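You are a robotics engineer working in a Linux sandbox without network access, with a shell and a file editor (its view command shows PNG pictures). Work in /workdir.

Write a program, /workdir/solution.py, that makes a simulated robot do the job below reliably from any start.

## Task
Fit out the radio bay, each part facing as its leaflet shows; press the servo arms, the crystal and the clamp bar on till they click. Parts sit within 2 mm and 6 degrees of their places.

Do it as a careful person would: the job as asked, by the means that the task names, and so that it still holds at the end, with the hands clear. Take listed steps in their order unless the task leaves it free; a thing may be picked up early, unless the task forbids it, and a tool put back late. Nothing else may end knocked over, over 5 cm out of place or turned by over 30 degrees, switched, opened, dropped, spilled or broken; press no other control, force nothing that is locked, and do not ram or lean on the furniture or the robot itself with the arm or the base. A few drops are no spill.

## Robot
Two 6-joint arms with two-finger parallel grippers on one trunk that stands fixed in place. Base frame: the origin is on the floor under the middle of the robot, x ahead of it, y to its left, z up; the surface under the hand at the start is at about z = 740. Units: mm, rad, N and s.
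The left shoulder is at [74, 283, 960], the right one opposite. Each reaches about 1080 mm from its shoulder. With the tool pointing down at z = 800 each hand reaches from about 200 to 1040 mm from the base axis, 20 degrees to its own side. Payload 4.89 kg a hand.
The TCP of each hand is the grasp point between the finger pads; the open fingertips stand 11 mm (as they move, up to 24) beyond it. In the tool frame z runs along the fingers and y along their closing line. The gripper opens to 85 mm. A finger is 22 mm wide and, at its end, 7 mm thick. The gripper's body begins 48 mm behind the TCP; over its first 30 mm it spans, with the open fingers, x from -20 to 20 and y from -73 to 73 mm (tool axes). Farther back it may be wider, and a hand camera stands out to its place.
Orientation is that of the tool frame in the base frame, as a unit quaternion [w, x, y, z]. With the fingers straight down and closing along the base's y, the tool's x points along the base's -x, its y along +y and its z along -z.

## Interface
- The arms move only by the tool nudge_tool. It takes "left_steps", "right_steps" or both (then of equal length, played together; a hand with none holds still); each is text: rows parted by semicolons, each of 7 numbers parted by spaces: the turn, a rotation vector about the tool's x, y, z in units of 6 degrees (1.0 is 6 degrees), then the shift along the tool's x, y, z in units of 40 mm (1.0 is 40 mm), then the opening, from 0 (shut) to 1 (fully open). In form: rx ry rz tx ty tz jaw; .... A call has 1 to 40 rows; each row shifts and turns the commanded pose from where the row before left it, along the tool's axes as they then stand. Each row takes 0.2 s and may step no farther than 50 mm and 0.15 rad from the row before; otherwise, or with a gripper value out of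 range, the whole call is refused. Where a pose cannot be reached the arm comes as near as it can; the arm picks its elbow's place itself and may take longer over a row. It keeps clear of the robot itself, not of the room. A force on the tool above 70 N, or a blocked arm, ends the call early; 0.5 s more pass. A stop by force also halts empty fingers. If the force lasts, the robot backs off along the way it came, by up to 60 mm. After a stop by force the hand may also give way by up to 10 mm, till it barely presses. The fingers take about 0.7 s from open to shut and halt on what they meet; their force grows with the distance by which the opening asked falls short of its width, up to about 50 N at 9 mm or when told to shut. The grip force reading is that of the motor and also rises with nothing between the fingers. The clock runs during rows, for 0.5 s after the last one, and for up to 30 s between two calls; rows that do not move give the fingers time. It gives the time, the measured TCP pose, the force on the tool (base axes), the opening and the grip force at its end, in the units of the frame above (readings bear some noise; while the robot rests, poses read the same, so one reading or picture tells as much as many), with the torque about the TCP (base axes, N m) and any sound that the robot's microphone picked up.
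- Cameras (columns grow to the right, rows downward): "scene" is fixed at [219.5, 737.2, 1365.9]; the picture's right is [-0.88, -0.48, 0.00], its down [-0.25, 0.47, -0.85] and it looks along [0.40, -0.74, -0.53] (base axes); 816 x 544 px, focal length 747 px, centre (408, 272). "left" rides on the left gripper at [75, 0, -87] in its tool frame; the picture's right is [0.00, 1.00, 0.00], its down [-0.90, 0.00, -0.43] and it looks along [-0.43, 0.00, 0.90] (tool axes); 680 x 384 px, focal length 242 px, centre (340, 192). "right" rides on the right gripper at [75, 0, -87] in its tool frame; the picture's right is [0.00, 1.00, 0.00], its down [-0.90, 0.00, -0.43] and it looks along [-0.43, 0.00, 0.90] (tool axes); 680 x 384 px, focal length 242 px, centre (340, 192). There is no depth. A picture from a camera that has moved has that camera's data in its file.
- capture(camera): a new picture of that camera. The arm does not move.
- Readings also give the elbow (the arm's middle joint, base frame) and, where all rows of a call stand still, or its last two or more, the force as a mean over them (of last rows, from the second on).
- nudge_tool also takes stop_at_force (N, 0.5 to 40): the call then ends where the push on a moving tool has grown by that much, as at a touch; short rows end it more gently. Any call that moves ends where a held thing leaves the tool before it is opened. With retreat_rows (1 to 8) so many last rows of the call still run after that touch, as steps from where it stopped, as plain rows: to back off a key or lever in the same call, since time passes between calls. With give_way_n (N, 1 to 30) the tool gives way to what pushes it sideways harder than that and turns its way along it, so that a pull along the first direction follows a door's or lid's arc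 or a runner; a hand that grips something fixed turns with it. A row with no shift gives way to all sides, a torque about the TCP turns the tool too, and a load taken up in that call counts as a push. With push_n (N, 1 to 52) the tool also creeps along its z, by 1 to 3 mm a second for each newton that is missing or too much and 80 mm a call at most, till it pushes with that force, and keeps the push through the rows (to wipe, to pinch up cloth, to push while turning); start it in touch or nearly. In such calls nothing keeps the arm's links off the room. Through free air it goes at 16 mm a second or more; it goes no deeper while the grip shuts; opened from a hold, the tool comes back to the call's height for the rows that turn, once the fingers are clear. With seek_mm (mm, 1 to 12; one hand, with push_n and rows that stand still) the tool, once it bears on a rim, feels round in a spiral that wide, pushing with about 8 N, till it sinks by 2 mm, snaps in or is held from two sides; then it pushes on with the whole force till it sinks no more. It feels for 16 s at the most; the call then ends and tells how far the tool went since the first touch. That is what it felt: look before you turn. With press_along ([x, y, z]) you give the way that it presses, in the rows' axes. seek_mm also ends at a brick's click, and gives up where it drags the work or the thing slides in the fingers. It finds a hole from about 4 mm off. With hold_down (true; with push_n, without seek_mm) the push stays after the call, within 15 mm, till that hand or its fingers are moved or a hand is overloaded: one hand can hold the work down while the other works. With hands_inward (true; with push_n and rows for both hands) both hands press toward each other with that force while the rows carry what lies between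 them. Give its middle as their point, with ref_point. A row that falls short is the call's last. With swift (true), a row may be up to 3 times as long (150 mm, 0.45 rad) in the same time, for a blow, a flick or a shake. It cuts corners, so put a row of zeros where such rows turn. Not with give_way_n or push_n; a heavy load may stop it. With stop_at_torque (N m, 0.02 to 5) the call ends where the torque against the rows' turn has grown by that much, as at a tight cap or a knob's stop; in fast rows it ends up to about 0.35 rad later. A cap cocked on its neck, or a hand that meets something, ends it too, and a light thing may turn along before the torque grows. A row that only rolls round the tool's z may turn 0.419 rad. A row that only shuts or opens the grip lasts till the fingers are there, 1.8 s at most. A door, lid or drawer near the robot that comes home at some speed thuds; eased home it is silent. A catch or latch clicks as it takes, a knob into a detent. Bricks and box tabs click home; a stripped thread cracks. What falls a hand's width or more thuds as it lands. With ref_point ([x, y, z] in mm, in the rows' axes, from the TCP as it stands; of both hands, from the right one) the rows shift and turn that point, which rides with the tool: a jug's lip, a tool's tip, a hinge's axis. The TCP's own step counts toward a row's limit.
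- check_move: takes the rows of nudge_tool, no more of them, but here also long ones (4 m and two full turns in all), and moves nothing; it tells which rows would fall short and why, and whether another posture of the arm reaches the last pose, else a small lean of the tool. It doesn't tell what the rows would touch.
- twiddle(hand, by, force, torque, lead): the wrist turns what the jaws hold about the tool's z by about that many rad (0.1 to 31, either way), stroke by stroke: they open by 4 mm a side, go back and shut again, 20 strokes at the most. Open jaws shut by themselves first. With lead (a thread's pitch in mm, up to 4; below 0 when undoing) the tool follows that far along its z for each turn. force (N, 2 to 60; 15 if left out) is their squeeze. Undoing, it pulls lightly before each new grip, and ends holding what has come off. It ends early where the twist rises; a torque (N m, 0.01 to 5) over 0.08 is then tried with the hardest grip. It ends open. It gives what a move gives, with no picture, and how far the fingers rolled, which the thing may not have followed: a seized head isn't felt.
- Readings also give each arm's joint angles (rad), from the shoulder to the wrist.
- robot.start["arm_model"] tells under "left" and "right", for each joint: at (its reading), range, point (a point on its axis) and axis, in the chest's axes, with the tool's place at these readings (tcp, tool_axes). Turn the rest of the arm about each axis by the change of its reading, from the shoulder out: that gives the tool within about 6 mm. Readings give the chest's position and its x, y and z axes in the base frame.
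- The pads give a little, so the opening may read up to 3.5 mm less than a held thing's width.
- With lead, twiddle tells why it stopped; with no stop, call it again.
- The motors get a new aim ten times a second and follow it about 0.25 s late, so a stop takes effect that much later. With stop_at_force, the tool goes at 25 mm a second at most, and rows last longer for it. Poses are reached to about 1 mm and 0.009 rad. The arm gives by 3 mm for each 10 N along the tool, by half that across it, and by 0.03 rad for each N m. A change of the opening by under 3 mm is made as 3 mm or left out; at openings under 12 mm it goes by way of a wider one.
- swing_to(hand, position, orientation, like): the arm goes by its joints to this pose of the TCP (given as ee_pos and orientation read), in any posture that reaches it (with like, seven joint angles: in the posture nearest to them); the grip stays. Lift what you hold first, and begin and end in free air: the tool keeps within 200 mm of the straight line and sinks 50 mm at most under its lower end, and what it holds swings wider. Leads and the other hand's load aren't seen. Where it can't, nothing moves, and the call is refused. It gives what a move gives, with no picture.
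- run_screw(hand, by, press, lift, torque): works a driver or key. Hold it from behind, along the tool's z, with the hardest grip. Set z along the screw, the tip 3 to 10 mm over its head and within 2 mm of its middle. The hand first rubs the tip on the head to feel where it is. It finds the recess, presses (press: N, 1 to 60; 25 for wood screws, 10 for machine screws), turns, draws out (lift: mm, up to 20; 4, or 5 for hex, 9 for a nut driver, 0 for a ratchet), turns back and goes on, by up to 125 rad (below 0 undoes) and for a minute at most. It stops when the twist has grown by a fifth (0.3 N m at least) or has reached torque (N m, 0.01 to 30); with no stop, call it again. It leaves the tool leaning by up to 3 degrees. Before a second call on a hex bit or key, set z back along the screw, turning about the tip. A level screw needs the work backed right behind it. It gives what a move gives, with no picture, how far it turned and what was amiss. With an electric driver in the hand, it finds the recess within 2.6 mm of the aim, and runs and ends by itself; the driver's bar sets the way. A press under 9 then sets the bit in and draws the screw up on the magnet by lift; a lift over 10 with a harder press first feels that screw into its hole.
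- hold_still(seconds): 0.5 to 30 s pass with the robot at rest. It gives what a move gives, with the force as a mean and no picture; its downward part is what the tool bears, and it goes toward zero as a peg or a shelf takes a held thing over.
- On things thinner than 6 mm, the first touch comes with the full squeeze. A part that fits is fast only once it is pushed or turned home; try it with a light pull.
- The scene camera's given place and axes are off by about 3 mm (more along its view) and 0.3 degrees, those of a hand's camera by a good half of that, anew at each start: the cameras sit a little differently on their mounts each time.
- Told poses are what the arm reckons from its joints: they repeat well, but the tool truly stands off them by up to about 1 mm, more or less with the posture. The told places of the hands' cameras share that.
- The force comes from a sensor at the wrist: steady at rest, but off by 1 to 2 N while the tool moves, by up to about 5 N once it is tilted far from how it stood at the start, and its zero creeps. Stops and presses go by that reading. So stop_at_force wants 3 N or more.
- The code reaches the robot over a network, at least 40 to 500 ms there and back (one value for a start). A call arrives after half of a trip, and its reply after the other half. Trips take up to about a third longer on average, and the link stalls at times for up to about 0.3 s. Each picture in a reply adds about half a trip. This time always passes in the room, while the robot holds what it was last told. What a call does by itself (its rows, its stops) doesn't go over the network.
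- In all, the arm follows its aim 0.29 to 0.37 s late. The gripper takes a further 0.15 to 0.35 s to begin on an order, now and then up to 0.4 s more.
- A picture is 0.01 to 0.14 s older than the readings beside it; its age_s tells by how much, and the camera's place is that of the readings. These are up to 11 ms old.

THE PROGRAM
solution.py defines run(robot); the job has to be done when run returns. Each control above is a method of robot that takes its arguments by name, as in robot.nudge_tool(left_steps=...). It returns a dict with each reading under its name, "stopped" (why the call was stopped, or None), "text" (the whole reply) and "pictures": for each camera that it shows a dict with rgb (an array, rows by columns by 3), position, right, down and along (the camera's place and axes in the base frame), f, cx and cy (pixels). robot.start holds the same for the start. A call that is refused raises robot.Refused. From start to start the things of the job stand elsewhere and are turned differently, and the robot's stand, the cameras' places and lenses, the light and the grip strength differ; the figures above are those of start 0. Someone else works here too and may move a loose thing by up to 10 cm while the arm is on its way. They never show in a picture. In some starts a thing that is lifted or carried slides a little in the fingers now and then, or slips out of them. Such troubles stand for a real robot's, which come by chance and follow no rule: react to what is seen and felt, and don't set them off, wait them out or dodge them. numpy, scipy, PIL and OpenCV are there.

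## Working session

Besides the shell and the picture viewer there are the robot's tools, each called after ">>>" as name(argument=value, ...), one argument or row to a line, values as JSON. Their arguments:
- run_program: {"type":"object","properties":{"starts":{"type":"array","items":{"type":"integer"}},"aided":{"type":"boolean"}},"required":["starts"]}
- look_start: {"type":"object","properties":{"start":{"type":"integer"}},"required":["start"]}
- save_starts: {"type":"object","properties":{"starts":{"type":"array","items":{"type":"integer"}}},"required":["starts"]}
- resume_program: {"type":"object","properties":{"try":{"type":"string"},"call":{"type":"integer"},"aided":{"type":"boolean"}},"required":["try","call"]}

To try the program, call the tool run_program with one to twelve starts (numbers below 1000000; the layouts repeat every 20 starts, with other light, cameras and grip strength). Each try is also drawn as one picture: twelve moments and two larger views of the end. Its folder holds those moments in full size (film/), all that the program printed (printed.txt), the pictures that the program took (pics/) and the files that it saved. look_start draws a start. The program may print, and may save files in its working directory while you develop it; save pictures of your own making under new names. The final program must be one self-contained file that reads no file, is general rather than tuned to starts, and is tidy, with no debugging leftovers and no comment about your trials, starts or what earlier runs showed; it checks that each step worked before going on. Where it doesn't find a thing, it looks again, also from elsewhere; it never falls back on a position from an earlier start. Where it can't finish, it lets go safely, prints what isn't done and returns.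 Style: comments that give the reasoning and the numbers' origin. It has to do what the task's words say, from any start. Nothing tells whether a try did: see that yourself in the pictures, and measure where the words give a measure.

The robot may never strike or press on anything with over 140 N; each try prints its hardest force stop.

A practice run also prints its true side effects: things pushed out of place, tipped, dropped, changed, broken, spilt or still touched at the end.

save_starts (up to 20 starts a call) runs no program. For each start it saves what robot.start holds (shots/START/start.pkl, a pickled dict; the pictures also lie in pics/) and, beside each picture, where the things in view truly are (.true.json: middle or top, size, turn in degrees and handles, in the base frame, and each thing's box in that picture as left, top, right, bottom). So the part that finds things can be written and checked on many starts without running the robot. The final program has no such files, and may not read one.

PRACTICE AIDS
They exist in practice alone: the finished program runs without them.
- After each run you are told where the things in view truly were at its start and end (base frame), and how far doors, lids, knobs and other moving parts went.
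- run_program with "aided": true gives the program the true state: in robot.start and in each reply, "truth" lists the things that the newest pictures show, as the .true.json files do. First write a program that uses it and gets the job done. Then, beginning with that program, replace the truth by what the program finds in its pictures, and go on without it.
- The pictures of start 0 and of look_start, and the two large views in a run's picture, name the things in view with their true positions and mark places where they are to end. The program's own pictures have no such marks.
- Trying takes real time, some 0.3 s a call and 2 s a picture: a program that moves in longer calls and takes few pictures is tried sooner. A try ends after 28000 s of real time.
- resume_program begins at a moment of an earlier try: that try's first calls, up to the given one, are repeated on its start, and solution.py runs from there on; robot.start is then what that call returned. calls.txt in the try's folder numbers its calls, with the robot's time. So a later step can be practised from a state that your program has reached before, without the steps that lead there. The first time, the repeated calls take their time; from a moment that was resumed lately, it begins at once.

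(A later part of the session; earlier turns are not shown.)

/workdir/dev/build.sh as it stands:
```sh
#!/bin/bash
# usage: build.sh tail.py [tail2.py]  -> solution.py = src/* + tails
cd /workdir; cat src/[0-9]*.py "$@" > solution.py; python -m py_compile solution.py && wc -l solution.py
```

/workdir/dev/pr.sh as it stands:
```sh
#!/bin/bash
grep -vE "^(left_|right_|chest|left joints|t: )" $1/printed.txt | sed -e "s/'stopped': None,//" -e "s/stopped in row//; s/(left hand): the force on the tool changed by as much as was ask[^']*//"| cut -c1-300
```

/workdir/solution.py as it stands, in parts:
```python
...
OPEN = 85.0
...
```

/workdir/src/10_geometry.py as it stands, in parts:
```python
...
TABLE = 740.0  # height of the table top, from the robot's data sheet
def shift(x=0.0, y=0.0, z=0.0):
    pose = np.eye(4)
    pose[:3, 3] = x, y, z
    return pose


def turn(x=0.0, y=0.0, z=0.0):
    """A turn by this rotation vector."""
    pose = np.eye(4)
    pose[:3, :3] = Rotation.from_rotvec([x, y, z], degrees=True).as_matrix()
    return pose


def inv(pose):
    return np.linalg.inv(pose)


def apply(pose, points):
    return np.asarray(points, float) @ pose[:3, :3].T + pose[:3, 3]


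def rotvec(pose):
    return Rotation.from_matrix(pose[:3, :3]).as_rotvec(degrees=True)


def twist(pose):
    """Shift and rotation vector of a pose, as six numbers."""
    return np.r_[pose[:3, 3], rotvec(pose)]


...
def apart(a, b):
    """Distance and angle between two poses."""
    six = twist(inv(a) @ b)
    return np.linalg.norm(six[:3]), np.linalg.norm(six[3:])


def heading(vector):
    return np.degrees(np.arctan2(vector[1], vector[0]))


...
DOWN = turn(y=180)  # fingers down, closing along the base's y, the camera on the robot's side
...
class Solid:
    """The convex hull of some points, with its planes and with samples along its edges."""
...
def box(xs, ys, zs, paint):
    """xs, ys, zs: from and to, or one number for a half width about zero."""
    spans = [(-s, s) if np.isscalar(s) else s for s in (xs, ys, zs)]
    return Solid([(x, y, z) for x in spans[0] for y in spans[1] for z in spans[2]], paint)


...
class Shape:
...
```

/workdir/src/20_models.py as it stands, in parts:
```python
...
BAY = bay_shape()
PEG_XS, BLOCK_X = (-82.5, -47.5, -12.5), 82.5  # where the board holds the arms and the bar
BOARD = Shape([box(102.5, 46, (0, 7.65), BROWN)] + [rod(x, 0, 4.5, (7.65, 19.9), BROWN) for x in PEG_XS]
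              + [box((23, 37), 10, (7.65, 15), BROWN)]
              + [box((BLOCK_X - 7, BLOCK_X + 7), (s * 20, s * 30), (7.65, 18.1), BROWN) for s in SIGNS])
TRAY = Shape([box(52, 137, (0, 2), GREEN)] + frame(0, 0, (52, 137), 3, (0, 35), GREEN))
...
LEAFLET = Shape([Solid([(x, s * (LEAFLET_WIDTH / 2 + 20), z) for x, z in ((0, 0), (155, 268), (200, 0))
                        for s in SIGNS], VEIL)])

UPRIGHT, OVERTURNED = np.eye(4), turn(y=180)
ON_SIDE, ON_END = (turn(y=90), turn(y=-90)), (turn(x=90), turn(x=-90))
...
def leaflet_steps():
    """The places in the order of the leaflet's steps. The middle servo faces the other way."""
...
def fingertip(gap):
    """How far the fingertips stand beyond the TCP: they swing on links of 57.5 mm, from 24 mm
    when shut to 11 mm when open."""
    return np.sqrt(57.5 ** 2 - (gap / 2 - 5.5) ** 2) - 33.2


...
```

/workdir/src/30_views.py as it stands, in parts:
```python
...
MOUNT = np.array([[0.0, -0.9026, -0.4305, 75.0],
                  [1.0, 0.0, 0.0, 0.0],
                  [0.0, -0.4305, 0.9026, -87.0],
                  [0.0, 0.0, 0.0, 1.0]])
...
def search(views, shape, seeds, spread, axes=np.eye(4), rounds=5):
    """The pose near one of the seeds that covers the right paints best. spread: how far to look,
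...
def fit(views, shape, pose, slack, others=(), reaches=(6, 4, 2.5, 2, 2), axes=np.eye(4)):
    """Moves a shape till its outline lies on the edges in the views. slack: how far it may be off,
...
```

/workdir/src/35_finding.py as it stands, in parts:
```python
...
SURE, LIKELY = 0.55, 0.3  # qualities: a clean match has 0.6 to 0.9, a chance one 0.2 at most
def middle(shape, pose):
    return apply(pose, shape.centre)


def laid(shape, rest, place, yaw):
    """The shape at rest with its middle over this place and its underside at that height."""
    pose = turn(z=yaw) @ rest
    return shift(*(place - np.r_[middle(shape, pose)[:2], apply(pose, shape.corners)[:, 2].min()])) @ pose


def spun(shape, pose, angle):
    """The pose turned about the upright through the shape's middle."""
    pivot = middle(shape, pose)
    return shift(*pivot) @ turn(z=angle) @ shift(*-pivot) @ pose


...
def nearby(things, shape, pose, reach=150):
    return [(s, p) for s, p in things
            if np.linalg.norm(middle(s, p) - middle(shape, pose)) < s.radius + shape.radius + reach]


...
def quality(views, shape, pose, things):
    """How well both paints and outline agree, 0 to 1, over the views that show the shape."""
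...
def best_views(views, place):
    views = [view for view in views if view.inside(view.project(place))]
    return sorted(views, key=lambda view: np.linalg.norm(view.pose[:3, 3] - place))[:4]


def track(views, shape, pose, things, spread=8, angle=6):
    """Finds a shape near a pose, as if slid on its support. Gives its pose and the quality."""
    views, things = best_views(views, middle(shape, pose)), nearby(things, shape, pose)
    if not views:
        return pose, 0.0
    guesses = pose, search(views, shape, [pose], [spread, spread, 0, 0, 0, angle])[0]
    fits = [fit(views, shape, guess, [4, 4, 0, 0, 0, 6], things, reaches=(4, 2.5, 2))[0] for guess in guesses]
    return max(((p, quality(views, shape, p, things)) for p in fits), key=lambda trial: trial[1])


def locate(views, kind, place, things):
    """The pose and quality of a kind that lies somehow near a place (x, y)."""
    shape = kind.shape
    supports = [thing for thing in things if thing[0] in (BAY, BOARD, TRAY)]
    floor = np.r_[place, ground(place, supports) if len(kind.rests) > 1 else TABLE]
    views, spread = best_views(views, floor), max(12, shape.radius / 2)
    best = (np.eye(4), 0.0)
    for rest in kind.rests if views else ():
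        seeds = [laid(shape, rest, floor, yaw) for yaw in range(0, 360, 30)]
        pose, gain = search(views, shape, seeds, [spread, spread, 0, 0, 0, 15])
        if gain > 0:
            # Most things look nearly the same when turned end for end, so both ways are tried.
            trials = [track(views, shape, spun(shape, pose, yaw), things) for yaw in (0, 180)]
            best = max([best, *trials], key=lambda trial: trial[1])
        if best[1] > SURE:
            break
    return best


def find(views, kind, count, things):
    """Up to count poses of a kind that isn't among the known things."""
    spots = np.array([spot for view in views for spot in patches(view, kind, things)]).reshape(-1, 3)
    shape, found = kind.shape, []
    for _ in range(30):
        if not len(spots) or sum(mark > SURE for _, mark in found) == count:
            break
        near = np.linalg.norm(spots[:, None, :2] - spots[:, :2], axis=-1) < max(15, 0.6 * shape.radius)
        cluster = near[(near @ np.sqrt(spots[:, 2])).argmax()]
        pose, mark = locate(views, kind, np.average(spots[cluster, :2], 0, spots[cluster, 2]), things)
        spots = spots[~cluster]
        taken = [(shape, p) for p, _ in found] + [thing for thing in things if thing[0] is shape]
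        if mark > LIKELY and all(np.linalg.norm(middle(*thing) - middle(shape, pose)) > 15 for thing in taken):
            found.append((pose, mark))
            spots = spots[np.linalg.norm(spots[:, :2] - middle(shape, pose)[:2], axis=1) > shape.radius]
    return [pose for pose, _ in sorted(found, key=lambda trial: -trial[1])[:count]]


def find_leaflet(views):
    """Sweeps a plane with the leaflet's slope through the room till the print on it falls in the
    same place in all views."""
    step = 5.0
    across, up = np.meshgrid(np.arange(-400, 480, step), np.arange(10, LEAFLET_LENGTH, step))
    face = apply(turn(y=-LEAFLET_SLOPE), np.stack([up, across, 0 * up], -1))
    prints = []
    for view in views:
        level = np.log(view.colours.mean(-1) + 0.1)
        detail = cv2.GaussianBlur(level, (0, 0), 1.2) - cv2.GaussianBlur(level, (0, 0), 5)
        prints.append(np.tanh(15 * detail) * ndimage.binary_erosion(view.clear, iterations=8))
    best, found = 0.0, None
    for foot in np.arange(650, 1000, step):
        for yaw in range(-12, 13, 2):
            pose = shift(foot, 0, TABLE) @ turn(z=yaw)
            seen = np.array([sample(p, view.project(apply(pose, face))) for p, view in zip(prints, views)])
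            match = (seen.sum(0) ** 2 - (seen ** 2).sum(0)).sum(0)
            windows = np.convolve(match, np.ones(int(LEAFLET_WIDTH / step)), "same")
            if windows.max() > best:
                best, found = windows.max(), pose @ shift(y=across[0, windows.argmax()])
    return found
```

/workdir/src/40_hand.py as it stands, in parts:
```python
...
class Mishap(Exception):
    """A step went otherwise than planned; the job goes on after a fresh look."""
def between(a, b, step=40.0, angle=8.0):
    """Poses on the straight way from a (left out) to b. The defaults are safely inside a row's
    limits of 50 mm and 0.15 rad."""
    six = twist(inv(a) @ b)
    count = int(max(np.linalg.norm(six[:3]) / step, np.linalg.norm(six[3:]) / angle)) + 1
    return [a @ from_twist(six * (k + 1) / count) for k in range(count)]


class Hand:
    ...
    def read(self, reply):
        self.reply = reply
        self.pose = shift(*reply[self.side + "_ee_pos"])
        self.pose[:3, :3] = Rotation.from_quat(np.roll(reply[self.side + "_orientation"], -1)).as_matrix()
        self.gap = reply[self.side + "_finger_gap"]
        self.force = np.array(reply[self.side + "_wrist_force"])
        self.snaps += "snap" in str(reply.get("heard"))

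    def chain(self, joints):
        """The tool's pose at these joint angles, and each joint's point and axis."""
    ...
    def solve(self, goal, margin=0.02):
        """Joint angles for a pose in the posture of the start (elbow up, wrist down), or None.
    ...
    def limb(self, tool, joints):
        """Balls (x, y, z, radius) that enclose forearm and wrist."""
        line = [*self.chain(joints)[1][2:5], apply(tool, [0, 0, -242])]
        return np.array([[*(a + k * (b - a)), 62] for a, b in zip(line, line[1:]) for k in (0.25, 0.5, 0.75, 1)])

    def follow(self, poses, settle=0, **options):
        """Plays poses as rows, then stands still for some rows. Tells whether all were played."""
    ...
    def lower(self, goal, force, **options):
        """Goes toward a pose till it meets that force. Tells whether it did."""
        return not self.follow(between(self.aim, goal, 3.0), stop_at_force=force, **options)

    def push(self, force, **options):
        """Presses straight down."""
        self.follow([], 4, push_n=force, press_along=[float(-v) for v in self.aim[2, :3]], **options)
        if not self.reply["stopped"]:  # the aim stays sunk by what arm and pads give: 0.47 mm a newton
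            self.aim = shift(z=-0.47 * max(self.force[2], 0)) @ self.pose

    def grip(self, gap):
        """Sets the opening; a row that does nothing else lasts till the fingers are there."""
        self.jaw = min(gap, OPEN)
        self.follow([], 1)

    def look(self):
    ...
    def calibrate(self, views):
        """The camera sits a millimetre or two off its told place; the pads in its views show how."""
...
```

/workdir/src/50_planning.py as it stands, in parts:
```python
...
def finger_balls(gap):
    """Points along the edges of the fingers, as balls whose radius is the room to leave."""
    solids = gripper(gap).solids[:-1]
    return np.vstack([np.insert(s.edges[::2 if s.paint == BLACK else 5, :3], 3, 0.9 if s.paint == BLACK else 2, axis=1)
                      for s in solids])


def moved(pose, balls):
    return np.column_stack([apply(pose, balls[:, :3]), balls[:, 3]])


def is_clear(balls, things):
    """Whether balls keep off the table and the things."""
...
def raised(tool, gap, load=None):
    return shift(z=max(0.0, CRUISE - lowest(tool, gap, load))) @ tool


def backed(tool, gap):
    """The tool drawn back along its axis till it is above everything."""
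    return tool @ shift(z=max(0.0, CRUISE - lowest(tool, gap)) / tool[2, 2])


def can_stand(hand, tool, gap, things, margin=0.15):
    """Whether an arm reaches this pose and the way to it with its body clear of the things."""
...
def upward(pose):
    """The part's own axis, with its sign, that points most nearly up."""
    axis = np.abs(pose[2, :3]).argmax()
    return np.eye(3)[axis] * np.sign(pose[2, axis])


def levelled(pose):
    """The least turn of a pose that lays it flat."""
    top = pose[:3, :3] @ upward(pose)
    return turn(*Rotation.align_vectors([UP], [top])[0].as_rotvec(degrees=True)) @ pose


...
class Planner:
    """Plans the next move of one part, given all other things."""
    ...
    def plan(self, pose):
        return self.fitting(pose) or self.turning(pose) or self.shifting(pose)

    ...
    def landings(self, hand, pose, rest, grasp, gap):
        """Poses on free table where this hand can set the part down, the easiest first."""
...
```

```bash
cd /workdir && python - <<'E'
s=open('src/35_finding.py').read()
s=s.replace('''def locate(views''','''def propped(views, shape, pose, things):
    """Like track, for a part that may lean on something; that takes two views."""
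    views, things = best_views(views, middle(shape, pose)), nearby(things, shape, pose)
    if len(views) < 2:
        return pose, 0.0
    seeds = [shift(z=z) @ pose for z in (0, 6, 12)]
    pose, _ = search(views, shape, [search(views, shape, seeds, [8, 8, 6, 35, 35, 20])[0]], [3, 3, 3, 12, 12, 8])
    pose, _ = fit(views, shape, pose, [3, 3, 3, 8, 8, 6], things, reaches=(4, 2.5, 2, 2))
    return pose, quality(views, shape, pose, things) - 0.05  # the more freedom, the easier a match


def best(trials):
    return max(trials, key=lambda trial: trial[1])


def locate(views''')
a=s.index("    best = (np.eye(4), 0.0)"); b=s.index("def find(")
s=s[:a]+'''    trials = [(shift(*floor), 0.0)]
    for rest in kind.rests if views else ():
        seeds = [laid(shape, rest, floor, yaw) for yaw in range(0, 360, 30)]
        pose, gain = search(views, shape, seeds, [spread, spread, 0, 0, 0, 15])
        if gain > 0:  # most things look nearly the same when turned end for end, so both ways are tried
            trials += [track(views, shape, spun(shape, pose, yaw), things) for yaw in (0, 180)]
        if best(trials)[1] > SURE:
            return best(trials)
    likeliest = sorted(trials, key=lambda trial: -trial[1])[:3]
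    return best(trials + [propped(views, shape, pose, things) for pose, mark in likeliest if mark > 0.15 and kind.holds])


'''+s[b:]
s=s.replace("    return max(((p, quality(views, shape, p, things)) for p in fits), key=lambda trial: trial[1])","    return best([(p, quality(views, shape, p, things)) for p in fits])")
s=s.replace("if len(kind.rests) > 1 else TABLE","if kind.holds else TABLE")
s=s.replace("    best, found = 0.0, None","    most, found = 0.0, None").replace("""            if windows.max() > best:
                best, found =""","""            if windows.max() > most:
                most, found =""")
open('src/35_finding.py','w').write(s)
s=open('src/20_models.py').read()
s=s.replace('''UPRIGHT, OVERTURNED =''','''# Room that the arms keep out of: the trunk, and from the tray's middle, the other job's motor
# stand to its right and leaflet behind it.
TRUNK = Shape([box((-100, 170), 600, (0, 1100), VEIL)])
BEYOND_TRAY = Shape([box((-150, 400), (-500, -130), (0, 190), VEIL),
                     Solid([(x, y, z) for x, z in ((175, 0), (330, 270), (400, 0)) for y in (-500, 0)], VEIL)])

UPRIGHT, OVERTURNED =''',1)
open('src/20_models.py','w').write(s)
E
cat > src/60_job.py <<'E'


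# ------------------------------------------------------------------------------------------------
# The job
# ------------------------------------------------------------------------------------------------

# Where each hand looks from: x, y to its own side, z, lean toward the leaflet, yaw. The first
# three see the whole table and stay high enough over a leaflet that isn't found yet; the others
# look from elsewhere, and closer, for what is still missing.
STATIONS = [(470, 205, 985, 0, 0), (730, 205, 985, 0, 0), (560, 150, 1000, 35, 0)]
MORE_STATIONS = [(340, 300, 930, 0, 0), (560, 330, 930, 0, -40), (800, 300, 930, 0, -70), (780, 40, 960, 0, 0),
                 (600, 0, 930, 0, 40), (400, 40, 930, 0, 0)]
ATTEMPTS = 8  # for each place
SEATED = 2.6  # a part lower than this over its seat is past the rim; an unclicked one rests 1.3 mm high


@dataclass(eq=False)
class Part:
    kind: Kind
    pose: np.ndarray


class Job:
    def __init__(self, robot):
        self.hands = [Hand(robot, "left"), Hand(robot, "right")]
        self.places = leaflet_steps()
        self.bay = self.leaflet = None
        self.fixtures, self.fences, self.loose = [], [(TRUNK, np.eye(4))], []
        self.hand = None  # the one at work; the other is parked
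        self.part = self.move = self.held = None  # what it carries, by which plan, and its pose in the tool

    # ---- What is known

    def things(self, but=None):
        things = self.fixtures + [(p.kind.shape, p.pose) for p in self.loose if p is not but]
        if self.bay is not None:
            things += [(p.kind.shape, self.bay @ p.found) for p in self.places if p.found is not None and p is not but]
            things += [(BAY, self.bay)] if but is not BAY else []
        return things

    def seat(self, place):
        return self.bay @ (place.host.found @ place.seat if place.host else place.seat)

    def load(self):
        return (self.part.kind.shape, self.held) if self.part else None

    def planner(self, part, place):
        return Planner(self.hands, part.kind, self.seat(place), self.things(part) + self.fences)

    # ---- Getting about

    def use(self, hand):
        """Parks the other arm, high up at its own side."""
        for other in self.hands:
            park = shift(450, 450 * other.sign, 1050) @ DOWN
            if other is not hand and apart(other.aim, park)[0] > 20:
                self.travel(other, park)
        self.hand = hand

    def route(self, hand, poses):
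        """Straight legs through these poses, above everything. The hand turns as its joints would,
        so that the wrist never runs into the end of its range."""
        path, gap = [], max(hand.jaw, hand.gap)
        for a, b in zip(poses, poses[1:]):
            first, last = hand.solve(a, -0.02), hand.solve(b)
            if first is None or last is None:
                return None
            count = int(max(apart(a, b)[0] / 40, np.degrees(np.abs(last - first).max()) / 7)) + 1
            for share in np.arange(1, count) / count:
                pose = hand.chain(first + share * (last - first))[0]
                pose[:3, 3] = a[:3, 3] + share * (b[:3, 3] - a[:3, 3])
                path.append(raised(pose, gap, self.load()))
            path.append(b)
        for pose in path:
            joints = hand.solve(pose, -0.02)
            if joints is None or not is_clear(np.vstack([moved(pose, np.vstack([finger_balls(round(gap)), BODY])),
                                                         hand.limb(pose, joints)]), self.things(self.part) + self.fences):
                return None
        return path

    def travel(self, hand, goal):
        """Up, and over to a pose that is above everything; round the leaflet if it is in the way."""
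        start = raised(hand.aim, max(hand.jaw, hand.gap), self.load())
        for limit in (np.inf, 700, 600, 500):
            corners = [shift(x=limit - pose[0, 3]) @ pose for pose in (start, goal) if pose[0, 3] > limit]
            path = self.route(hand, [start, *corners, goal])
            if path:
                path = [hand.aim, start, *path]
                return hand.go([pose for a, b in zip(path, path[1:]) if max(apart(a, b)) > 0.01 for pose in between(a, b, 48)])
        raise Mishap("no clear way for the %s hand" % hand.side)

    # ---- Looking

    def survey(self, stations):
        """Looks over the table with both hands and finds everything anew."""
        views = []
        for hand in sorted(self.hands, key=lambda hand: hand is not self.hand):
            self.use(hand)
            hand.jaw, own = OPEN, []
            for x, y, z, lean, yaw in stations:
                station = shift(x, 35 + y * hand.sign, z) @ turn(z=yaw * hand.sign) @ turn(y=-lean) @ DOWN
                if can_stand(hand, station, OPEN, self.things() + self.fences):
                    self.travel(hand, station)
                    own.append(hand.look())
            if hand.mount is MOUNT:
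                hand.calibrate(own)
            views += own
        self.leaflet = find_leaflet([view for view in views if view.pose[0, 3] > 430])
        self.fixtures, self.loose, self.bay = [(LEAFLET, self.leaflet)], [], None
        self.bay = next(iter(find(views, bay_kind, 1, self.things())), None)
        if self.bay is None:
            raise Mishap("the bay isn't found")
        for pose in find(views, tray_kind, 1, self.things()):
            self.fixtures.append((TRAY, pose))
            self.fences[1:] = [(BEYOND_TRAY, shift(*pose[:3, 3]))]
        for pose in find(views, board_kind, 1, self.things()):
            self.read_board(views, pose)
        for kind in (bar, servo, receiver, pack, crystal, arm):
            count = sum(p.kind is kind and p.found is None for p in self.places) - sum(p.kind is kind for p in self.loose)
            self.loose += [Part(kind, pose) for pose in find(views, kind, count, self.things())]

    def read_board(self, views, pose):
        """The board looks the same end for end; the arms on its pegs and the bar tell how it lies."""
        homes = [(arm, shift(x, 0, 19.9)) for x in PEG_XS] + [(bar, shift(BLOCK_X, 0, 18.1))]
        trials = []
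        for board in (pose, pose @ turn(z=180)):
            things = self.things() + [(BOARD, board)]
            found = [(kind, *track(views, kind.shape, board @ home, things, 4, 4)) for kind, home in homes]
            trials.append(((board, found), sum(mark for _, _, mark in found)))
        board, found = best(trials)[0]
        self.fixtures.append((BOARD, board))
        self.loose += [Part(kind, at) for kind, at, mark in found if mark > 0.2]

    def sight_part(self, part, views):
        """Corrects a loose part's pose by close views. Tells whether it is about where it was."""
        shape, things, was = part.kind.shape, self.things(part), part.pose
        pose, mark = track(views, shape, was, things)
        turned = track(views, shape, spun(shape, pose, 180), things)
        trials = [(pose, mark), (turned[0], turned[1] - 0.05)]
        if best(trials)[1] < SURE:
            other = locate(views, part.kind, middle(shape, was)[:2], things)
            trials += [(other[0], other[1] - 0.05), propped(views, shape, pose, things)]
        part.pose, mark = best(trials)
        note("sight", part.kind.name, [t[1] for t in trials], twist(inv(was) @ part.pose))
        if mark < LIKELY:
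            raise Mishap("the %s isn't where it was" % part.kind.name)
        distance, angle = apart(was, part.pose)
        return distance < 8 and angle < 12

    def sight_bay(self, view):
        """Corrects the bay's pose by a view. Tells how far it was off."""
        was = self.bay
        flat = shift(*was[:2, 3], TABLE) @ turn(z=heading(was[:3, 0]))
        load = [(self.part.kind.shape, view.tool @ self.held)] if self.part else []
        trials = []
        for guess in (flat, search([view], BAY, [flat], [110, 110, 0, 0, 0, 25], rounds=6)[0]):
            if not trials or max(apart(guess, flat)) > 4:
                self.bay = guess
                trials.append(track([view], BAY, guess, self.things(BAY) + load, 4, 2))
        self.bay, mark = best(trials)
        if mark < LIKELY:
            self.bay = was
            raise Mishap("the bay isn't where it was")
        # Its height and tilt are left a little free too: they take up the arm's own error.
        self.bay, share = fit([view], BAY, self.bay, [2, 2, 2, 0.3, 0.3, 1], self.things(BAY) + load, (4, 2.5, 2, 2))
        note("bay", [t[1] for t in trials], share, twist(inv(was) @ self.bay))
        return np.linalg.norm(apply(self.bay, BAY.corners) - apply(was, BAY.corners), axis=1).max()

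    def sight_held(self, view):
        """Corrects the pose of the part in the fingers. They fix it along their closing line, but
        it may have slid between them."""
        self.check_grip()
        shape, pose, things = self.part.kind.shape, view.tool @ self.held, self.things(self.part)
        yaw = 2.0 if self.part.kind is arm else 0.4  # only the arm's hub is round
        firm, _ = fit([view], shape, pose, [1.0, 0.4, 0.3, 0.4, 1.2, yaw], things, (4, 2.5, 2, 2), view.tool)
        slid, _ = search([view], shape, [pose], [8, 0, 10, 0, 20, 0], view.tool)
        slid, _ = fit([view], shape, slid, [2, 0.4, 3, 0.4, 5, yaw], things, (4, 2.5, 2, 2), view.tool)
        marks = [quality([view], shape, firm, things), quality([view], shape, slid, things)]
        note("held", marks, twist(inv(view.tool) @ firm) [:3] - self.held[:3, 3], rotvec(inv(view.tool) @ firm @ inv(self.held)), twist(inv(view.tool) @ slid) [:3] - self.held[:3, 3], rotvec(inv(view.tool) @ slid @ inv(self.held)))
        self.held = inv(view.tool) @ (slid if marks[1] > marks[0] + 0.1 else firm)

    def sight_place(self, place, view):
        """Measures the part in a place. Gives its pose and whether it sits as it should."""
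        shape, things = place.kind.shape, self.things(place)
        pose, _ = fit([view], shape, self.bay @ place.found, [1, 1, 1, 1, 1, 4], things, (5, 3, 2, 2))
        mark = quality([view], shape, pose, things)
        off = min((twist(inv(self.seat(place) @ turn(z=yaw)) @ pose) for yaw in place.kind.yaws), key=lambda six: abs(six[5]))
        note("place", place.kind.name, mark, off)
        return pose, mark > LIKELY and np.linalg.norm(off[:3]) < 2.5 and np.linalg.norm(off[3:]) < 5

    # ---- Handling

    def check_grip(self):
        if not -3.5 < self.hand.gap - self.move.hold.width < 1.5:
            raise Mishap("the %s isn't in the fingers as it should be" % self.part.kind.name)

    def take(self, part, place):
        """Looks at a part from above everything and again from close by, since it may have been
        moved meanwhile, and lifts it."""
        for _ in range(4):
            move = self.planner(part, place).plan(part.pose)
            if move is None:
                raise Mishap("there is no way to take the %s" % part.kind.name)
            hand = move.hand
            note("plan", part.kind.name, hand.side, move.final, move.gap, part.pose[:3, 3], (part.pose @ move.grasp)[:3, 2], move.goal[:3, 3])
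            self.use(hand)
            hand.jaw = move.gap
            self.travel(hand, backed(part.pose @ move.grasp, move.gap))
            views = [hand.look()]
            if self.sight_part(part, views):
                hand.move(part.pose @ move.grasp @ shift(z=-35), stop_at_force=8)
                if self.sight_part(part, views + [hand.look()]):
                    break
        else:
            raise Mishap("the %s doesn't stay put" % part.kind.name)
        tool = part.pose @ move.grasp
        hand.go(between(hand.aim, tool @ shift(z=-28)) + [tool], stop_at_force=6)
        hand.grip(0)
        self.part, self.move, self.held = part, move, inv(hand.pose) @ part.pose
        self.held[1, 3] = inv(move.grasp)[1, 3]  # the fingers have centred it
        self.sight_held(hand.look())
        hand.move(shift(z=15) @ hand.aim, step=8)
        self.check_grip()

    def let_go(self):
        hand = self.hand
        hand.grip(self.move.gap - 2)
        self.part = None
        hand.move(backed(hand.pose @ shift(z=-30), self.move.gap))

    def set_down(self, goal):
        hand, part = self.hand, self.part
        self.travel(hand, raised(goal @ inv(self.held), hand.gap, self.load()))
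        hand.move(shift(z=14) @ goal @ inv(self.held), stop_at_force=6)
        self.sight_held(hand.look())
        hand.move(shift(z=4) @ goal @ inv(self.held), stop_at_force=6)
        hand.lower(shift(z=-5) @ goal @ inv(self.held), 4)
        part.pose = goal
        self.let_go()

    def tool_over(self, place, height):
        return shift(z=height) @ self.seat(place) @ self.move.goal @ inv(self.held)

    def height(self, place):
        return (self.hand.pose @ self.held)[2, 3] - self.seat(place)[2, 3]

    def hover(self, place):
        """Brings the part just over the rim of its place. Part and bay are measured in the same
        picture, so the errors of camera and arm cancel."""
        hand = self.hand
        for _ in range(4):
            self.travel(hand, raised(self.tool_over(place, place.kind.entry + 6), hand.gap, self.load()))
            view = hand.look()
            self.sight_held(view)
            if self.sight_bay(view) < 12:
                hand.move(self.tool_over(place, place.kind.entry + 6), stop_at_force=6)
                view = hand.look()
                self.sight_held(view)
                if self.sight_bay(view) < 5:
                    return hand.move(self.tool_over(place, place.kind.entry + 3), stop_at_force=6)
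        raise Mishap("the bay doesn't stay put")

    def insert(self, place):
        """Lowers the part into its place, giving way to the chamfers; on the rim it feels round."""
        hand = self.hand
        for _ in range(3):
            self.hover(place)
            hand.lower(self.tool_over(place, -2), 10, give_way_n=2)
            self.check_grip()
            note("lowered", self.height(place), hand.force)
            if self.height(place) > SEATED:
                hand.push(10, seek_mm=4)
                self.check_grip()
                note("sought", self.height(place), hand.reply["stopped"])
            if self.height(place) < SEATED:
                return
            hand.move(shift(z=place.kind.entry + 6 - self.height(place)) @ hand.pose)
        raise Mishap("the %s doesn't go in" % place.kind.name)

    def press(self, forces, snaps):
        """Presses harder and harder till a click is heard."""
        for force in forces:
            if self.hand.snaps == snaps:
                self.hand.push(force)
                note("pushed", force, self.hand.force, self.hand.pose[2, 3], self.hand.snaps > snaps)

    def install(self, place):
        hand, part, kind, snaps = self.hand, self.part, place.kind, self.hand.snaps
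        self.insert(place)
        if kind.clicks:  # held, it can't turn or tip; beyond some 25 N it would slide in the pads
            self.press((12, 17, 22), snaps)
        upright = self.tool_over(place, 0)
        self.loose.remove(part)
        place.found = inv(self.bay) @ self.seat(place) @ self.move.goal
        self.let_go()
        if kind.clicks and hand.snaps == snaps:  # the shut fingertips can press with the full force
            hand.grip(0)
            tips = shift(*apply(self.seat(place), [0, 0, kind.shape.high[2]]) - upright[:3, 3]) @ upright @ shift(z=-fingertip(0))
            hand.move(shift(z=6) @ tips, stop_at_force=6)
            hand.lower(shift(z=-3) @ tips, 5)
            self.press((20, 30, 40, 52), snaps)
            hand.move(backed(hand.pose @ shift(z=-30), 0))
        hand.grip(60)
        view = hand.look()
        self.sight_bay(view)
        pose, good = self.sight_place(place, view)
        if good and (hand.snaps > snaps or not kind.clicks):
            place.found = inv(self.bay) @ pose
        else:
            place.found = None
            raise Mishap("the %s isn't home" % kind.name)

    def fill(self, place):
        """Moves a part, by way of the table if it has to be turned or handed over, into a place."""
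        parts = [part for part in self.loose if part.kind is place.kind]
        if not parts:
            raise Mishap("no %s is found" % place.kind.name)
        moves = [self.planner(part, place).plan(part.pose) for part in parts]
        part = max(zip(parts, moves), key=lambda pair: (pair[1] is not None, bool(pair[1] and pair[1].final)))[0]
        for _ in range(6):
            self.take(part, place)
            if self.move.final:
                return self.install(place)
            self.set_down(self.move.goal)
        raise Mishap("the %s can't be brought upright" % place.kind.name)

    def recover(self, place):
        """Frees the hand after a mishap: what it still holds goes down on free table."""
        hand = self.hand
        if self.part and hand.gap > 3:
            try:
                pose = hand.pose @ self.held
                for goal in self.planner(self.part, place).landings(hand, pose, levelled(pose), inv(self.held), self.move.gap):
                    return self.set_down(goal)
            except Mishap as mishap:
                print(mishap)
        self.part = None
        hand.follow(between(hand.aim, backed(hand.pose @ shift(z=-20), hand.jaw)), 2)

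    def work(self):
        fresh = False
        for place in self.places:
            for attempt in range(ATTEMPTS):
                try:
                    if not fresh:
                        self.survey(STATIONS + (MORE_STATIONS if attempt > 1 else []))
                        note("survey", [(p.kind.name, p.pose[:3, 3].round().tolist(), upward(p.pose).tolist()) for p in self.loose])
                        fresh = True
                    self.fill(place)
                    break
                except Mishap as mishap:
                    print("%s: %s" % (place.kind.name, mishap))
                    self.recover(place)
                    fresh = False
            else:
                return


def run(robot):
    job = Job(robot)
    job.work()
    job.use(None)
    missing = [place.kind.name for place in job.places if place.found is None]
    print("Not done: " + ", ".join(missing) if missing else "The radio bay is fitted out.")
E
cat > dev/tail.py <<'E'


# ---- development only
import pickle, time
np.set_printoptions(precision=2, suppress=True, linewidth=220)
CLOCK = [0.0]
def note(*a):
    def f(x):
        if isinstance(x, (float, np.floating)): return "%.2f" % x
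        if isinstance(x, (list, tuple)): return "[" + " ".join(f(v) for v in x) + "]"
        return str(x)
    print("  %.0f" % CLOCK[0], *[f(x) for x in a])
class Recorder:
    def __init__(s, robot): s.robot, s.start, s.log, s.Refused = robot, robot.start, [], robot.Refused
    def __getattr__(s, name):
        def call(**kw):
            r = getattr(s.robot, name)(**kw)
            CLOCK[0] = r.get("t", CLOCK[0])
            q = dict(r)
            if q.get("pictures"): q["pictures"] = {k: dict(p, rgb=cv2.imencode(".png", p["rgb"])[1]) for k, p in q["pictures"].items()}
            s.log.append((name, kw, q))
            if r.get("heard"): note("HEARD", r["heard"])
            if name == "capture": print("  #%d" % (len(s.log) - 1), end="")
            return r
        return call
_run = run
def run(robot):
    rec = Recorder(robot)
    try: _run(rec)
    finally: pickle.dump((robot.start, rec.log), open("log.pkl", "wb"))
E
dev/build.sh dev/tail.py
```

```text
1469 solution.py
```

>>> run_program(
  starts=[200],
  aided=true,
)

```text
start 200: the program ran to its end; ended at 545 s after 233 calls; force stops 0; side effects: none; picture: runs/011_start200/film.png
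truly, at the start (base frame, mm): radio bay middle [734.0, 41.0, 781.0], turned -94.0 degrees; standard servo middle [649.0, 327.0, 762.0], turned 139.0 degrees; standard servo middle [723.0, 224.0, 762.0], turned 127.0 degrees; standard servo middle [734.0, 358.0, 762.0], turned 69.0 degrees; radio receiver middle [768.0, -197.0, 750.0], turned 164.0 degrees; receiver pack middle [594.0, -80.0, 754.0], turned 112.0 degrees; servo arm middle [525.0, 161.0, 765.0], turned -75.0 degrees; servo arm middle [535.0, 127.0, 765.0], turned -75.0 degrees; servo arm middle [544.0, 93.0, 765.0], turned -75.0 degrees; receiver crystal middle [613.0, 234.0, 743.0], turned 99.0 degrees; clamp bar middle [569.0, 1.0, 762.0], turned -75.0 degrees; green scrap tray middle [650.0, -310.0, 757.0], turned -90.0 degrees; small parts board middle [547.0, 81.0, 752.0], turned -75.0 degrees; spinner cone middle [690.0, -540.0, 894.0], turned -90.0 degrees; broken propeller middle [690.0, -533.0, 859.0], turned -90.0 degrees; drive plate middle [690.0, -540.0, 850.0], turned -90.0 degrees
truly, at the end (base frame, mm): radio bay middle [734.0, 41.0, 781.0], turned -94.0 degrees; standard servo middle [731.0, -16.0, 779.0], turned 86.0 degrees; standard servo middle [728.0, -61.0, 779.0], turned -94.0 degrees; standard servo middle [733.0, 29.0, 779.0], turned -94.0 degrees; radio receiver middle [737.0, 79.0, 792.0], turned -94.0 degrees; receiver pack middle [740.0, 138.0, 796.0], turned -93.0 degrees; servo arm middle [743.0, 28.0, 802.0], turned -92.0 degrees; servo arm middle [721.0, -16.0, 802.0], turned 87.0 degrees; servo arm middle [738.0, -62.0, 802.0], turned 86.0 degrees; receiver crystal middle [725.0, 79.0, 805.0], turned 85.0 degrees; clamp bar middle [740.0, 138.0, 816.0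], turned -93.0 degrees; spinner cone middle [690.0, -540.0, 894.0], turned -90.0 degrees; broken propeller middle [690.0, -533.0, 859.0], turned -90.0 degrees; drive plate middle [690.0, -540.0, 850.0], turned -90.0 degrees; motor test stand middle [690.0, -540.0, 818.0], turned -90.0 degrees; green scrap tray middle [650.0, -310.0, 757.0], turned -90.0 degrees
 0.01 34.87 -0.  ]
  #182  443 held [0.25 0.29] [0.17 0.01 0.02] [-0.   -0.09  0.  ] [-0.61  0.   -3.7 ] [ -0. -10.   0.]
  443 bay [0.69 0.58] 0.90 [-0.83  0.64 -0.83 -0.1  -0.12  0.01]
  #184  447 held [0.33 0.33] [-0.53  0.03 -0.03] [-0.02  0.05  0.02] [-2.35  0.01  2.54] [-0.01  0.53  0.02]
  447 bay [0.60 0.45] 0.93 [-0.02 -0.47 -0.23  0.01 -0.25 -0.09]
  452 lowered 2.40 [-1.1  0.1  8.2]
  454 pushed 12 [-2.4  0.2 12.1] 831.00 False
  455 HEARD snap
  455 pushed 17 [-4.1  0.9 16.5] 830.00 True
  #192  460 bay [0.70 0.61] 0.85 [-0.03  0.15  0.22 -0.06  0.1  -0.01]
  460 place crystal 0.60 [ 0.32  0.45 -0.08 -0.03  0.05 -0.02]
  460 plan pack left True 40.40 [594.3  -80.68 740.  ] [-0. -0. -1.] [0. 0. 0.]
  #194  470 sight pack [0.71 0.67] [ 0.45 -0.61 -0.   -0.   -0.    0.47]
  #196  474 sight pack [0.71 0.68] [-0.36 -0.12 -0.   -0.   -0.   -0.43]
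  #199  480 held [0.36 0.33] [ 0.24  0.03 -0.  ] [0.06 0.37 0.18] [-2.01 -0.05 -1.32] [ 0.02 24.88 -0.01]
  #202  488 held [0.59 0.63] [-0.44 -0.07 -0.07] [ 0.04  0.17 -0.02] [ 1.48 -0.1  -0.6 ] [ 0.03  6.42 -0.01]
  488 bay [0.76] 0.92 [ 1.32 -0.01  0.68  0.14  0.28 -0.06]
  #204  493 held [0.54 0.58] [ 0.37 -0.02 -0.08] [ 0.    0.22 -0.06] [ 1.45 -0.06 -0.34] [ 0.01  4.35 -0.1 ]
  493 bay [0.66] 0.80 [-0.35  0.17 -0.17  0.06 -0.    0.1 ]
  497 lowered 0.58 [-0.9  0.2 -0.4]
  #210  503 bay [0.75] 0.91 [ 0.21  0.07 -0.16 -0.14 -0.09 -0.07]
  503 place pack 0.87 [-0.11 -0.4   1.59  0.04 -0.    0.05]
  503 plan clamp bar left True 25.60 [568.4    1.14 758.1 ] [-0.  0. -1.] [0. 0. 0.]
  #212  507 sight clamp bar [0.89 0.83] [ 0.35  0.92  0.   -0.    0.   -0.25]
  #214  510 sight clamp bar [0.91 0.85] [-0.1   0.04  0.   -0.   -0.   -0.01]
  #217  516 held [0.84 0.78] [ 0.29 -0.    0.01] [0.   1.13 0.09] [ 0.79  0.   -0.89] [0.   1.89 0.1 ]
  #220  522 held [0.87 0.84] [ 0.19 -0.05  0.02] [-0.   0.6 -0. ] [ 0.03 -0.05  0.37] [-0.01  0.48  0.  ]
  522 bay [0.72] 0.93 [ 0.01  0.09 -0.07  0.03  0.06  0.02]
  #222  524 held [0.80 0.83] [-0.04  0.02 -0.02] [-0.01  0.28  0.03] [ 0.28  0.01 -0.55] [-0.01  0.63  0.04]
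  524 bay [0.70] 0.89 [ 0.08  0.18  0.03  0.05 -0.01 -0.02]
  529 lowered 1.51 [-1.9  0.5  9.1]
  531 pushed 12 [-2.9  0.6 11.2] 839.60 False
  533 pushed 17 [-3.9  1.3 15.6] 839.40 False
  535 HEARD snap
  535 pushed 22 [-6.   2.2 20. ] 838.30 True
  #231  540 bay [0.71] 0.92 [ 0.04 -0.23 -0.   -0.06 -0.04  0.08]
  540 place clamp bar 0.92 [-0.12  0.02  0.51 -0.05  0.02 -0.03]
The radio bay is fitted out.
```

```bash
cd /workdir && dev/pr.sh runs/011_start200 | cut -c1-200 | head -150
```

```text
  #2  #4  #6  #9  #11  #13  26 survey [[servo arm [525.00 160.00 760.00] [0.00 0.00 1.00]] [servo arm [535.00 126.00 760.00] [0.00 0.00 1.00]] [servo arm [544.00 92.00 760.00] [0.00 0.00 1.00]] [clamp
  26 plan servo left True 32.00 [733.44 356.18 740.  ] [-0. -0. -1.] [0. 0. 0.]
  #16  49 sight servo [0.67 0.25] [ 2.34  1.06 -0.   -0.    0.    0.57]
  #18  53 sight servo [0.72 0.27] [-0.03 -0.11 -0.   -0.   -0.    0.05]
  #21  58 held [0.67 0.68] [ 0.39 -0.1   0.16] [-0.01 -0.18 -0.09] [ 0.15 -0.12  1.04] [-0.03  0.25 -0.02]
  #25  72 held [0.76 0.69] [-0.02 -0.05  0.  ] [ 0.02  0.43 -0.09] [-5.39 -0.06  1.17] [ 0.05 -6.62 -0.08]
  72 bay [0.75] 0.92 [ 0.17  0.93 -1.36 -0.1  -0.15 -0.11]
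  #27  76 held [0.64 0.65] [0.09 0.09 0.08] [-0.02  0.21  0.  ] [ 3.58  0.14 -1.28] [-0.05  4.31  0.03]
  76 bay [0.63] 0.88 [-0.19 -0.08 -0.17  0.04 -0.09 -0.05]
  82 lowered 1.03 [-1.9  2.1  7.4]
  #33  88 bay [0.70] 0.89 [-0.13  0.14  0.17 -0.04  0.02 -0.04]
  88 place servo 0.73 [ 0.13  0.07 -0.56 -0.96 -0.05 -0.  ]
  88 plan servo left True 32.00 [649.52 326.04 740.  ] [-0. -0. -1.] [0. 0. 0.]
  #35  93 sight servo [0.67 0.24] [ 0.92 -1.13 -0.   -0.    0.    0.71]
  #37  96 sight servo [0.75 0.26] [-0.08  0.57 -0.    0.   -0.    0.15]
  #40  102 held [0.73 0.77] [-0.37 -0.01  0.07] [-0.01 -0.33 -0.04] [-1.02 -0.05  1.92] [ 0.02  0.23 -0.05]
  #43  108 held [0.77 0.78] [ 0.06 -0.03  0.08] [ 0.02  0.24 -0.06] [ 0.27 -0.03 -0.17] [ 0.    0.3  -0.06]
  108 bay [0.71] 0.91 [ 0.28 -0.03 -0.24 -0.05 -0.04  0.08]
  #45  112 held [0.67 0.55] [0.8  0.05 0.19] [-0.09  1.09  0.01] [ 6.19  0.02 -4.06] [-0.05  4.52 -0.01]
  112 bay [0.59] 0.75 [-0.19  0.02  0.02  0.01  0.14 -0.01]
  117 lowered 23.73 [-1.1  0.8  0.9]
  121 sought 0.73  4 (left hand): it sank and bears again, or is held from two sides; the commanded pose is now the measured one
  #52  126 bay [0.62] 0.85 [ 0.   -0.17 -0.23  0.03 -0.07  0.01]
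  126 place servo 0.73 [-0.03 -0.32 -0.6   0.76 -0.13  0.36]
  126 plan servo left True 32.00 [722.93 223.64 740.  ] [ 0. -0. -1.] [0. 0. 0.]
  #54  133 sight servo [0.76 0.28] [ 0.92 -0.08 -0.   -0.   -0.   -0.89]
  #56  137 sight servo [0.77 0.28] [-0.02  0.03 -0.    0.    0.    0.13]
  #59  142 held [0.65 0.66] [0.25 0.09 0.09] [-0.01  0.04  0.02] [0.13 0.06 0.63] [-0.01  0.35  0.  ]
  #62  151 held [0.80 0.79] [ 0.   -0.02  0.07] [ 0.01  0.13 -0.05] [-0.14 -0.04  0.6 ] [-0.    0.29 -0.01]
  151 bay [0.64] 0.84 [ 0.17  0.27 -0.28  0.2  -0.03 -0.05]
  #64  155 held [0.66 0.61] [0.31 0.   0.01] [-0.01  0.54  0.01] [ 5.02 -0.03 -2.53] [-0.02  5.47 -0.06]
  155 bay [0.62] 0.74 [-0.15 -0.13  0.04 -0.26  0.22  0.1 ]
  161 lowered 1.80 [-1.4  0.7  7.1]
  #70  166 bay [0.65] 0.76 [ 0.17 -0.13  0.41  0.13 -0.16 -0.11]
  166 place servo 0.72 [-0.01  0.41 -0.21 -0.66 -0.09 -0.  ]
  166 plan servo arm left True 23.40 [525.28 160.29 759.9 ] [-0.  0. -1.] [0. 0. 0.]
  #72  171 sight servo arm [0.63 0.56] [ 0.12  0.68  0.    0.    0.   -1.62]
  #74  175 sight servo arm [0.64 0.57] [-0.12  0.    0.   -0.   -0.    0.17]
  #77  180 held [0.10 0.16] [ 0.31 -0.03  0.02] [-0.01  0.28 -0.04] [ 3.53 -0.04 12.69] [ 0.   30.76 -0.02]
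  #80  186 held [0.10 0.10] [ 0.05 -0.05  0.  ] [-0.    0.04 -0.  ] [ -8.02   0.04 -17.53] [-0.02 23.17  0.11]
  186 bay [0.73] 0.93 [-0.01  0.1   0.14 -0.1  -0.14  0.07]
  #82  190 held [0.10 0.09] [ 0.13  0.01 -0.01] [-0.    0.21  0.17] [ 3.35  0.   12.27] [-0.03 29.63  0.13]
  190 bay [0.58] 0.88 [-0.21  0.15 -0.05  0.08  0.   -0.04]
  195 lowered 5.93 [-0.4  0.   0.8]
  212 sought 1.62 None
  214 pushed 12 [ 4.8  4.7 11.9] 823.70 False
  216 HEARD snap
  216 pushed 17 [ 4.1  5.5 15.3] 822.70 True
  #91  222 bay [0.72] 0.92 [-0.02 -0.28  0.17 -0.07  0.01  0.  ]
  222 place servo arm 0.55 [ 0.16 -0.69 -0.01  0.27 -0.03  0.24]
  222 plan servo arm left True 23.40 [534.7  125.86 759.9 ] [-0.  0. -1.] [0. 0. 0.]
  #93  230 sight servo arm [0.62 0.60] [-1.45 -0.83 -0.    0.   -0.    0.32]
  #95  234 sight servo arm [0.63 0.61] [ 0.03  0.1   0.    0.    0.   -0.02]
  #98  239 held [0.08 0.05] [ 0.67 -0.05  0.04] [-0.01  0.09  0.05] [ -9.22   0.01 -16.15] [ 0.04 25.1  -0.17]
  #101  248 held [0.06 0.07] [ 0.17 -0.05  0.01] [-0.    0.22 -0.1 ] [ 5.21 -0.03 10.84] [ 0.02 32.97 -0.07]
  248 bay [0.66] 0.87 [ 0.3   0.09  0.02  0.23 -0.02 -0.07]
  #103  252 held [0.04 0.05] [ 0.08 -0.01 -0.01] [-0.    0.15  0.18] [ 4.75  0.   11.55] [-0.02 32.66  0.06]
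  252 bay [0.53] 0.71 [-0.11 -0.11 -0.22  0.02  0.08 -0.02]
  256 lowered 2.11 [-3.3  1.8  9.1]
  258 pushed 12 [-3.7  1.8 11.4] 824.50 False
  260 HEARD snap
  260 pushed 17 [-5.8  3.1 15.5] 823.40 True
  #111  266 bay [0.66] 0.87 [-0.04  0.02  0.28 -0.09 -0.06  0.05]
  266 place servo arm 0.53 [ 0.02  0.31  0.24 -0.28  0.03  0.32]
  266 plan servo arm right True 23.40 [543.65  92.16 759.9 ] [-0.  0. -1.] [0. 0. 0.]
  #114  276 sight servo arm [0.52 0.45 0.61 0.00] [ -0.8    1.87   9.4   -3.67 179.96   0.  ]
  276 plan servo arm left False 49.60 [545.27  93.38 769.3 ] [ 0.2  -0.68 -0.71] [400.   -4.7 745.7]
  #117  287 sight servo arm [0.23 0.19 0.36 0.00] [  -1.41   -2.18    9.4  -179.9    -5.91   -0.  ]
  287 plan servo arm right True 23.40 [543.57  91.42 759.9 ] [-0. -0. -1.] [0. 0. 0.]
  #120  302 sight servo arm [0.63 0.55] [ 2.06  0.14  0.   -0.    0.    3.24]
  #122  306 sight servo arm [0.64 0.57] [-0.09 -0.1   0.   -0.    0.   -0.2 ]
  #125  312 held [0.06 0.04] [ 0.33 -0.14 -0.  ] [-0.02 -0.19  0.4 ] [ 4.02  0.03 13.24] [-0.02 36.09  0.05]
  #128  321 held [0.06 0.09] [ 0.09 -0.02 -0.01] [-0.01  0.06 -0.02] [-11.16  -0.01 -12.2 ] [ 0.01 12.95 -0.09]
  321 bay [0.76] 0.75 [-0.35 -0.7   0.84 -0.1   0.34  0.21]
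  #130  325 held [0.06 0.03] [ 0.07 -0.05 -0.01] [ 0.    0.09 -0.06] [ 0.6  -0.09 15.03] [ 0.08 35.51 -0.28]
  325 bay [0.73] 0.78 [-0.22 -0.18  0.02 -0.02  0.01  0.03]
  330 lowered 1.43 [-1.7 -1.1  8.6]
  331 pushed 12 [-2.5 -1.4 10.9] 825.10 False
  333 HEARD snap
  333 pushed 17 [-4.2 -2.3 16.6] 824.10 True
  #138  339 bay [0.79] 0.76 [ 0.07  0.09  0.07  0.04 -0.04 -0.03]
  339 place servo arm 0.68 [-0.1  -0.46  0.18  0.22  0.    0.02]
  339 plan receiver right True 42.00 [ 767.91 -197.1   740.  ] [-0. -0. -1.] [0. 0. 0.]
  #140  344 sight receiver [0.80 0.19] [ 0.41 -0.5  -0.    0.   -0.   -0.47]
  #142  349 sight receiver [0.77 0.17] [-0.06  0.03 -0.    0.   -0.   -0.32]
  #145  354 held [0.52 0.34] [0.09 0.12 0.22] [0.03 0.43 0.15] [5.96 0.23 2.49] [ 0.02 26.8   0.04]
  #148  363 held [0.55 0.57] [-0.29 -0.33  0.08] [-0.05 -0.8  -0.02] [-0.63 -0.32  0.48] [-0.05 -1.18 -0.02]
  363 bay [0.81] 0.95 [-0.27  0.18 -0.19  0.11 -0.08 -0.05]
  #150  368 held [0.47 0.30] [ 0.39 -0.01  0.02] [-0.01  0.89  0.19] [3.37 0.07 2.67] [-0.02 17.22  0.04]
  368 bay [0.64] 0.86 [ 0.09  0.4  -0.01  0.15  0.08  0.06]
  372 lowered 0.05 [-0.4 -0.6  4. ]
  #156  377 bay [0.80] 0.95 [ 0.19 -0.25  0.07 -0.1  -0.04 -0.02]
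  377 place receiver 0.76 [ 0.01 -0.4   0.06 -0.57  0.    0.24]
  377 plan crystal left False 25.20 [610.59 244.2  743.55] [-0.12  0.7  -0.71] [400.   0. 740.]
  #159  388 sight crystal [0.69 0.39] [ 0.    1.52 -0.09  5.42  0.    0.  ]
  #161  394 sight crystal [0.65 0.43] [ 0.   -0.86 -0.43 -3.14  0.    0.  ]
  #164  400 held [0.62 0.36] [0.24 0.15 0.01] [-0.   -0.1   0.01] [ 13.36   0.08 -17.23] [ 0.   29.91  0.01]
  #168  412 held [0.20 0.14] [-0.13 -0.06  0.01] [ 0.   -0.06 -0.01] [-5.3  -0.07  6.82] [ 0.   29.29 -0.01]
  420 plan crystal left True 25.20 [400.   0. 740.] [ 0.  0. -1.] [0. 0. 0.]
  #174  427 sight crystal [0.82 0.79] [ 0.41  0.22 -0.    0.    0.    2.47]
  #176  431 sight crystal [0.85 0.79] [-0.19 -0.21 -0.    0.    0.    0.11]
  #179  437 held [0.46 0.34] [-0.13 -0.02  0.02] [ 0.01 -0.31 -0.01] [3.53 0.01 5.19] [ 0.01 34.87 -0.  ]
  #182  443 held [0.25 0.29] [0.17 0.01 0.02] [-0.   -0.09  0.  ] [-0.61  0.   -3.7 ] [ -0. -10.   0.]
  443 bay [0.69 0.58] 0.90 [-0.83  0.64 -0.83 -0.1  -0.12  0.01]
  #184  447 held [0.33 0.33] [-0.53  0.03 -0.03] [-0.02  0.05  0.02] [-2.35  0.01  2.54] [-0.01  0.53  0.02]
  447 bay [0.60 0.45] 0.93 [-0.02 -0.47 -0.23  0.01 -0.25 -0.09]
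  452 lowered 2.40 [-1.1  0.1  8.2]
  454 pushed 12 [-2.4  0.2 12.1] 831.00 False
  455 HEARD snap
  455 pushed 17 [-4.1  0.9 16.5] 830.00 True
  #192  460 bay [0.70 0.61] 0.85 [-0.03  0.15  0.22 -0.06  0.1  -0.01]
  460 place crystal 0.60 [ 0.32  0.45 -0.08 -0.03  0.05 -0.02]
  460 plan pack left True 40.40 [594.3  -80.68 740.  ] [-0. -0. -1.] [0. 0. 0.]
  #194  470 sight pack [0.71 0.67] [ 0.45 -0.61 -0.   -0.   -0.    0.47]
  #196  474 sight pack [0.71 0.68] [-0.36 -0.12 -0.   -0.   -0.   -0.43]
  #199  480 held [0.36 0.33] [ 0.24  0.03 -0.  ] [0.06 0.37 0.18] [-2.01 -0.05 -1.32] [ 0.02 24.88 -0.01]
  #202  488 held [0.59 0.63] [-0.44 -0.07 -0.07] [ 0.04  0.17 -0.02] [ 1.48 -0.1  -0.6 ] [ 0.03  6.42 -0.01]
  488 bay [0.76] 0.92 [ 1.32 -0.01  0.68  0.14  0.28 -0.06]
  #204  493 held [0.54 0.58] [ 0.37 -0.02 -0.08] [ 0.    0.22 -0.06] [ 1.45 -0.06 -0.34] [ 0.01  4.35 -0.1 ]
  493 bay [0.66] 0.80 [-0.35  0.17 -0.17  0.06 -0.    0.1 ]
  497 lowered 0.58 [-0.9  0.2 -0.4]
  #210  503 bay [0.75] 0.91 [ 0.21  0.07 -0.16 -0.14 -0.09 -0.07]
  503 place pack 0.87 [-0.11 -0.4   1.59  0.04 -0.    0.05]
  503 plan clamp bar left True 25.60 [568.4    1.14 758.1 ] [-0.  0. -1.] [0. 0. 0.]
  #212  507 sight clamp bar [0.89 0.83] [ 0.35  0.92  0.   -0.    0.   -0.25]
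  #214  510 sight clamp bar [0.91 0.85] [-0.1   0.04  0.   -0.   -0.   -0.01]
  #217  516 held [0.84 0.78] [ 0.29 -0.    0.01] [0.   1.13 0.09] [ 0.79  0.   -0.89] [0.   1.89 0.1 ]
  #220  522 held [0.87 0.84] [ 0.19 -0.05  0.02] [-0.   0.6 -0. ] [ 0.03 -0.05  0.37] [-0.01  0.48  0.  ]
  522 bay [0.72] 0.93 [ 0.01  0.09 -0.07  0.03  0.06  0.02]
  #222  524 held [0.80 0.83] [-0.04  0.02 -0.02] [-0.01  0.28  0.03] [ 0.28  0.01 -0.55] [-0.01  0.63  0.04]
  524 bay [0.70] 0.89 [ 0.08  0.18  0.03  0.05 -0.01 -0.02]
  529 lowered 1.51 [-1.9  0.5  9.1]
  531 pushed 12 [-2.9  0.6 11.2] 839.60 False
  533 pushed 17 [-3.9  1.3 15.6] 839.40 False
  535 HEARD snap
  535 pushed 22 [-6.   2.2 20. ] 838.30 True
  #231  540 bay [0.71] 0.92 [ 0.04 -0.23 -0.   -0.06 -0.04  0.08]
  540 place clamp bar 0.92 [-0.12  0.02  0.51 -0.05  0.02 -0.03]
The radio bay is fitted out.
```

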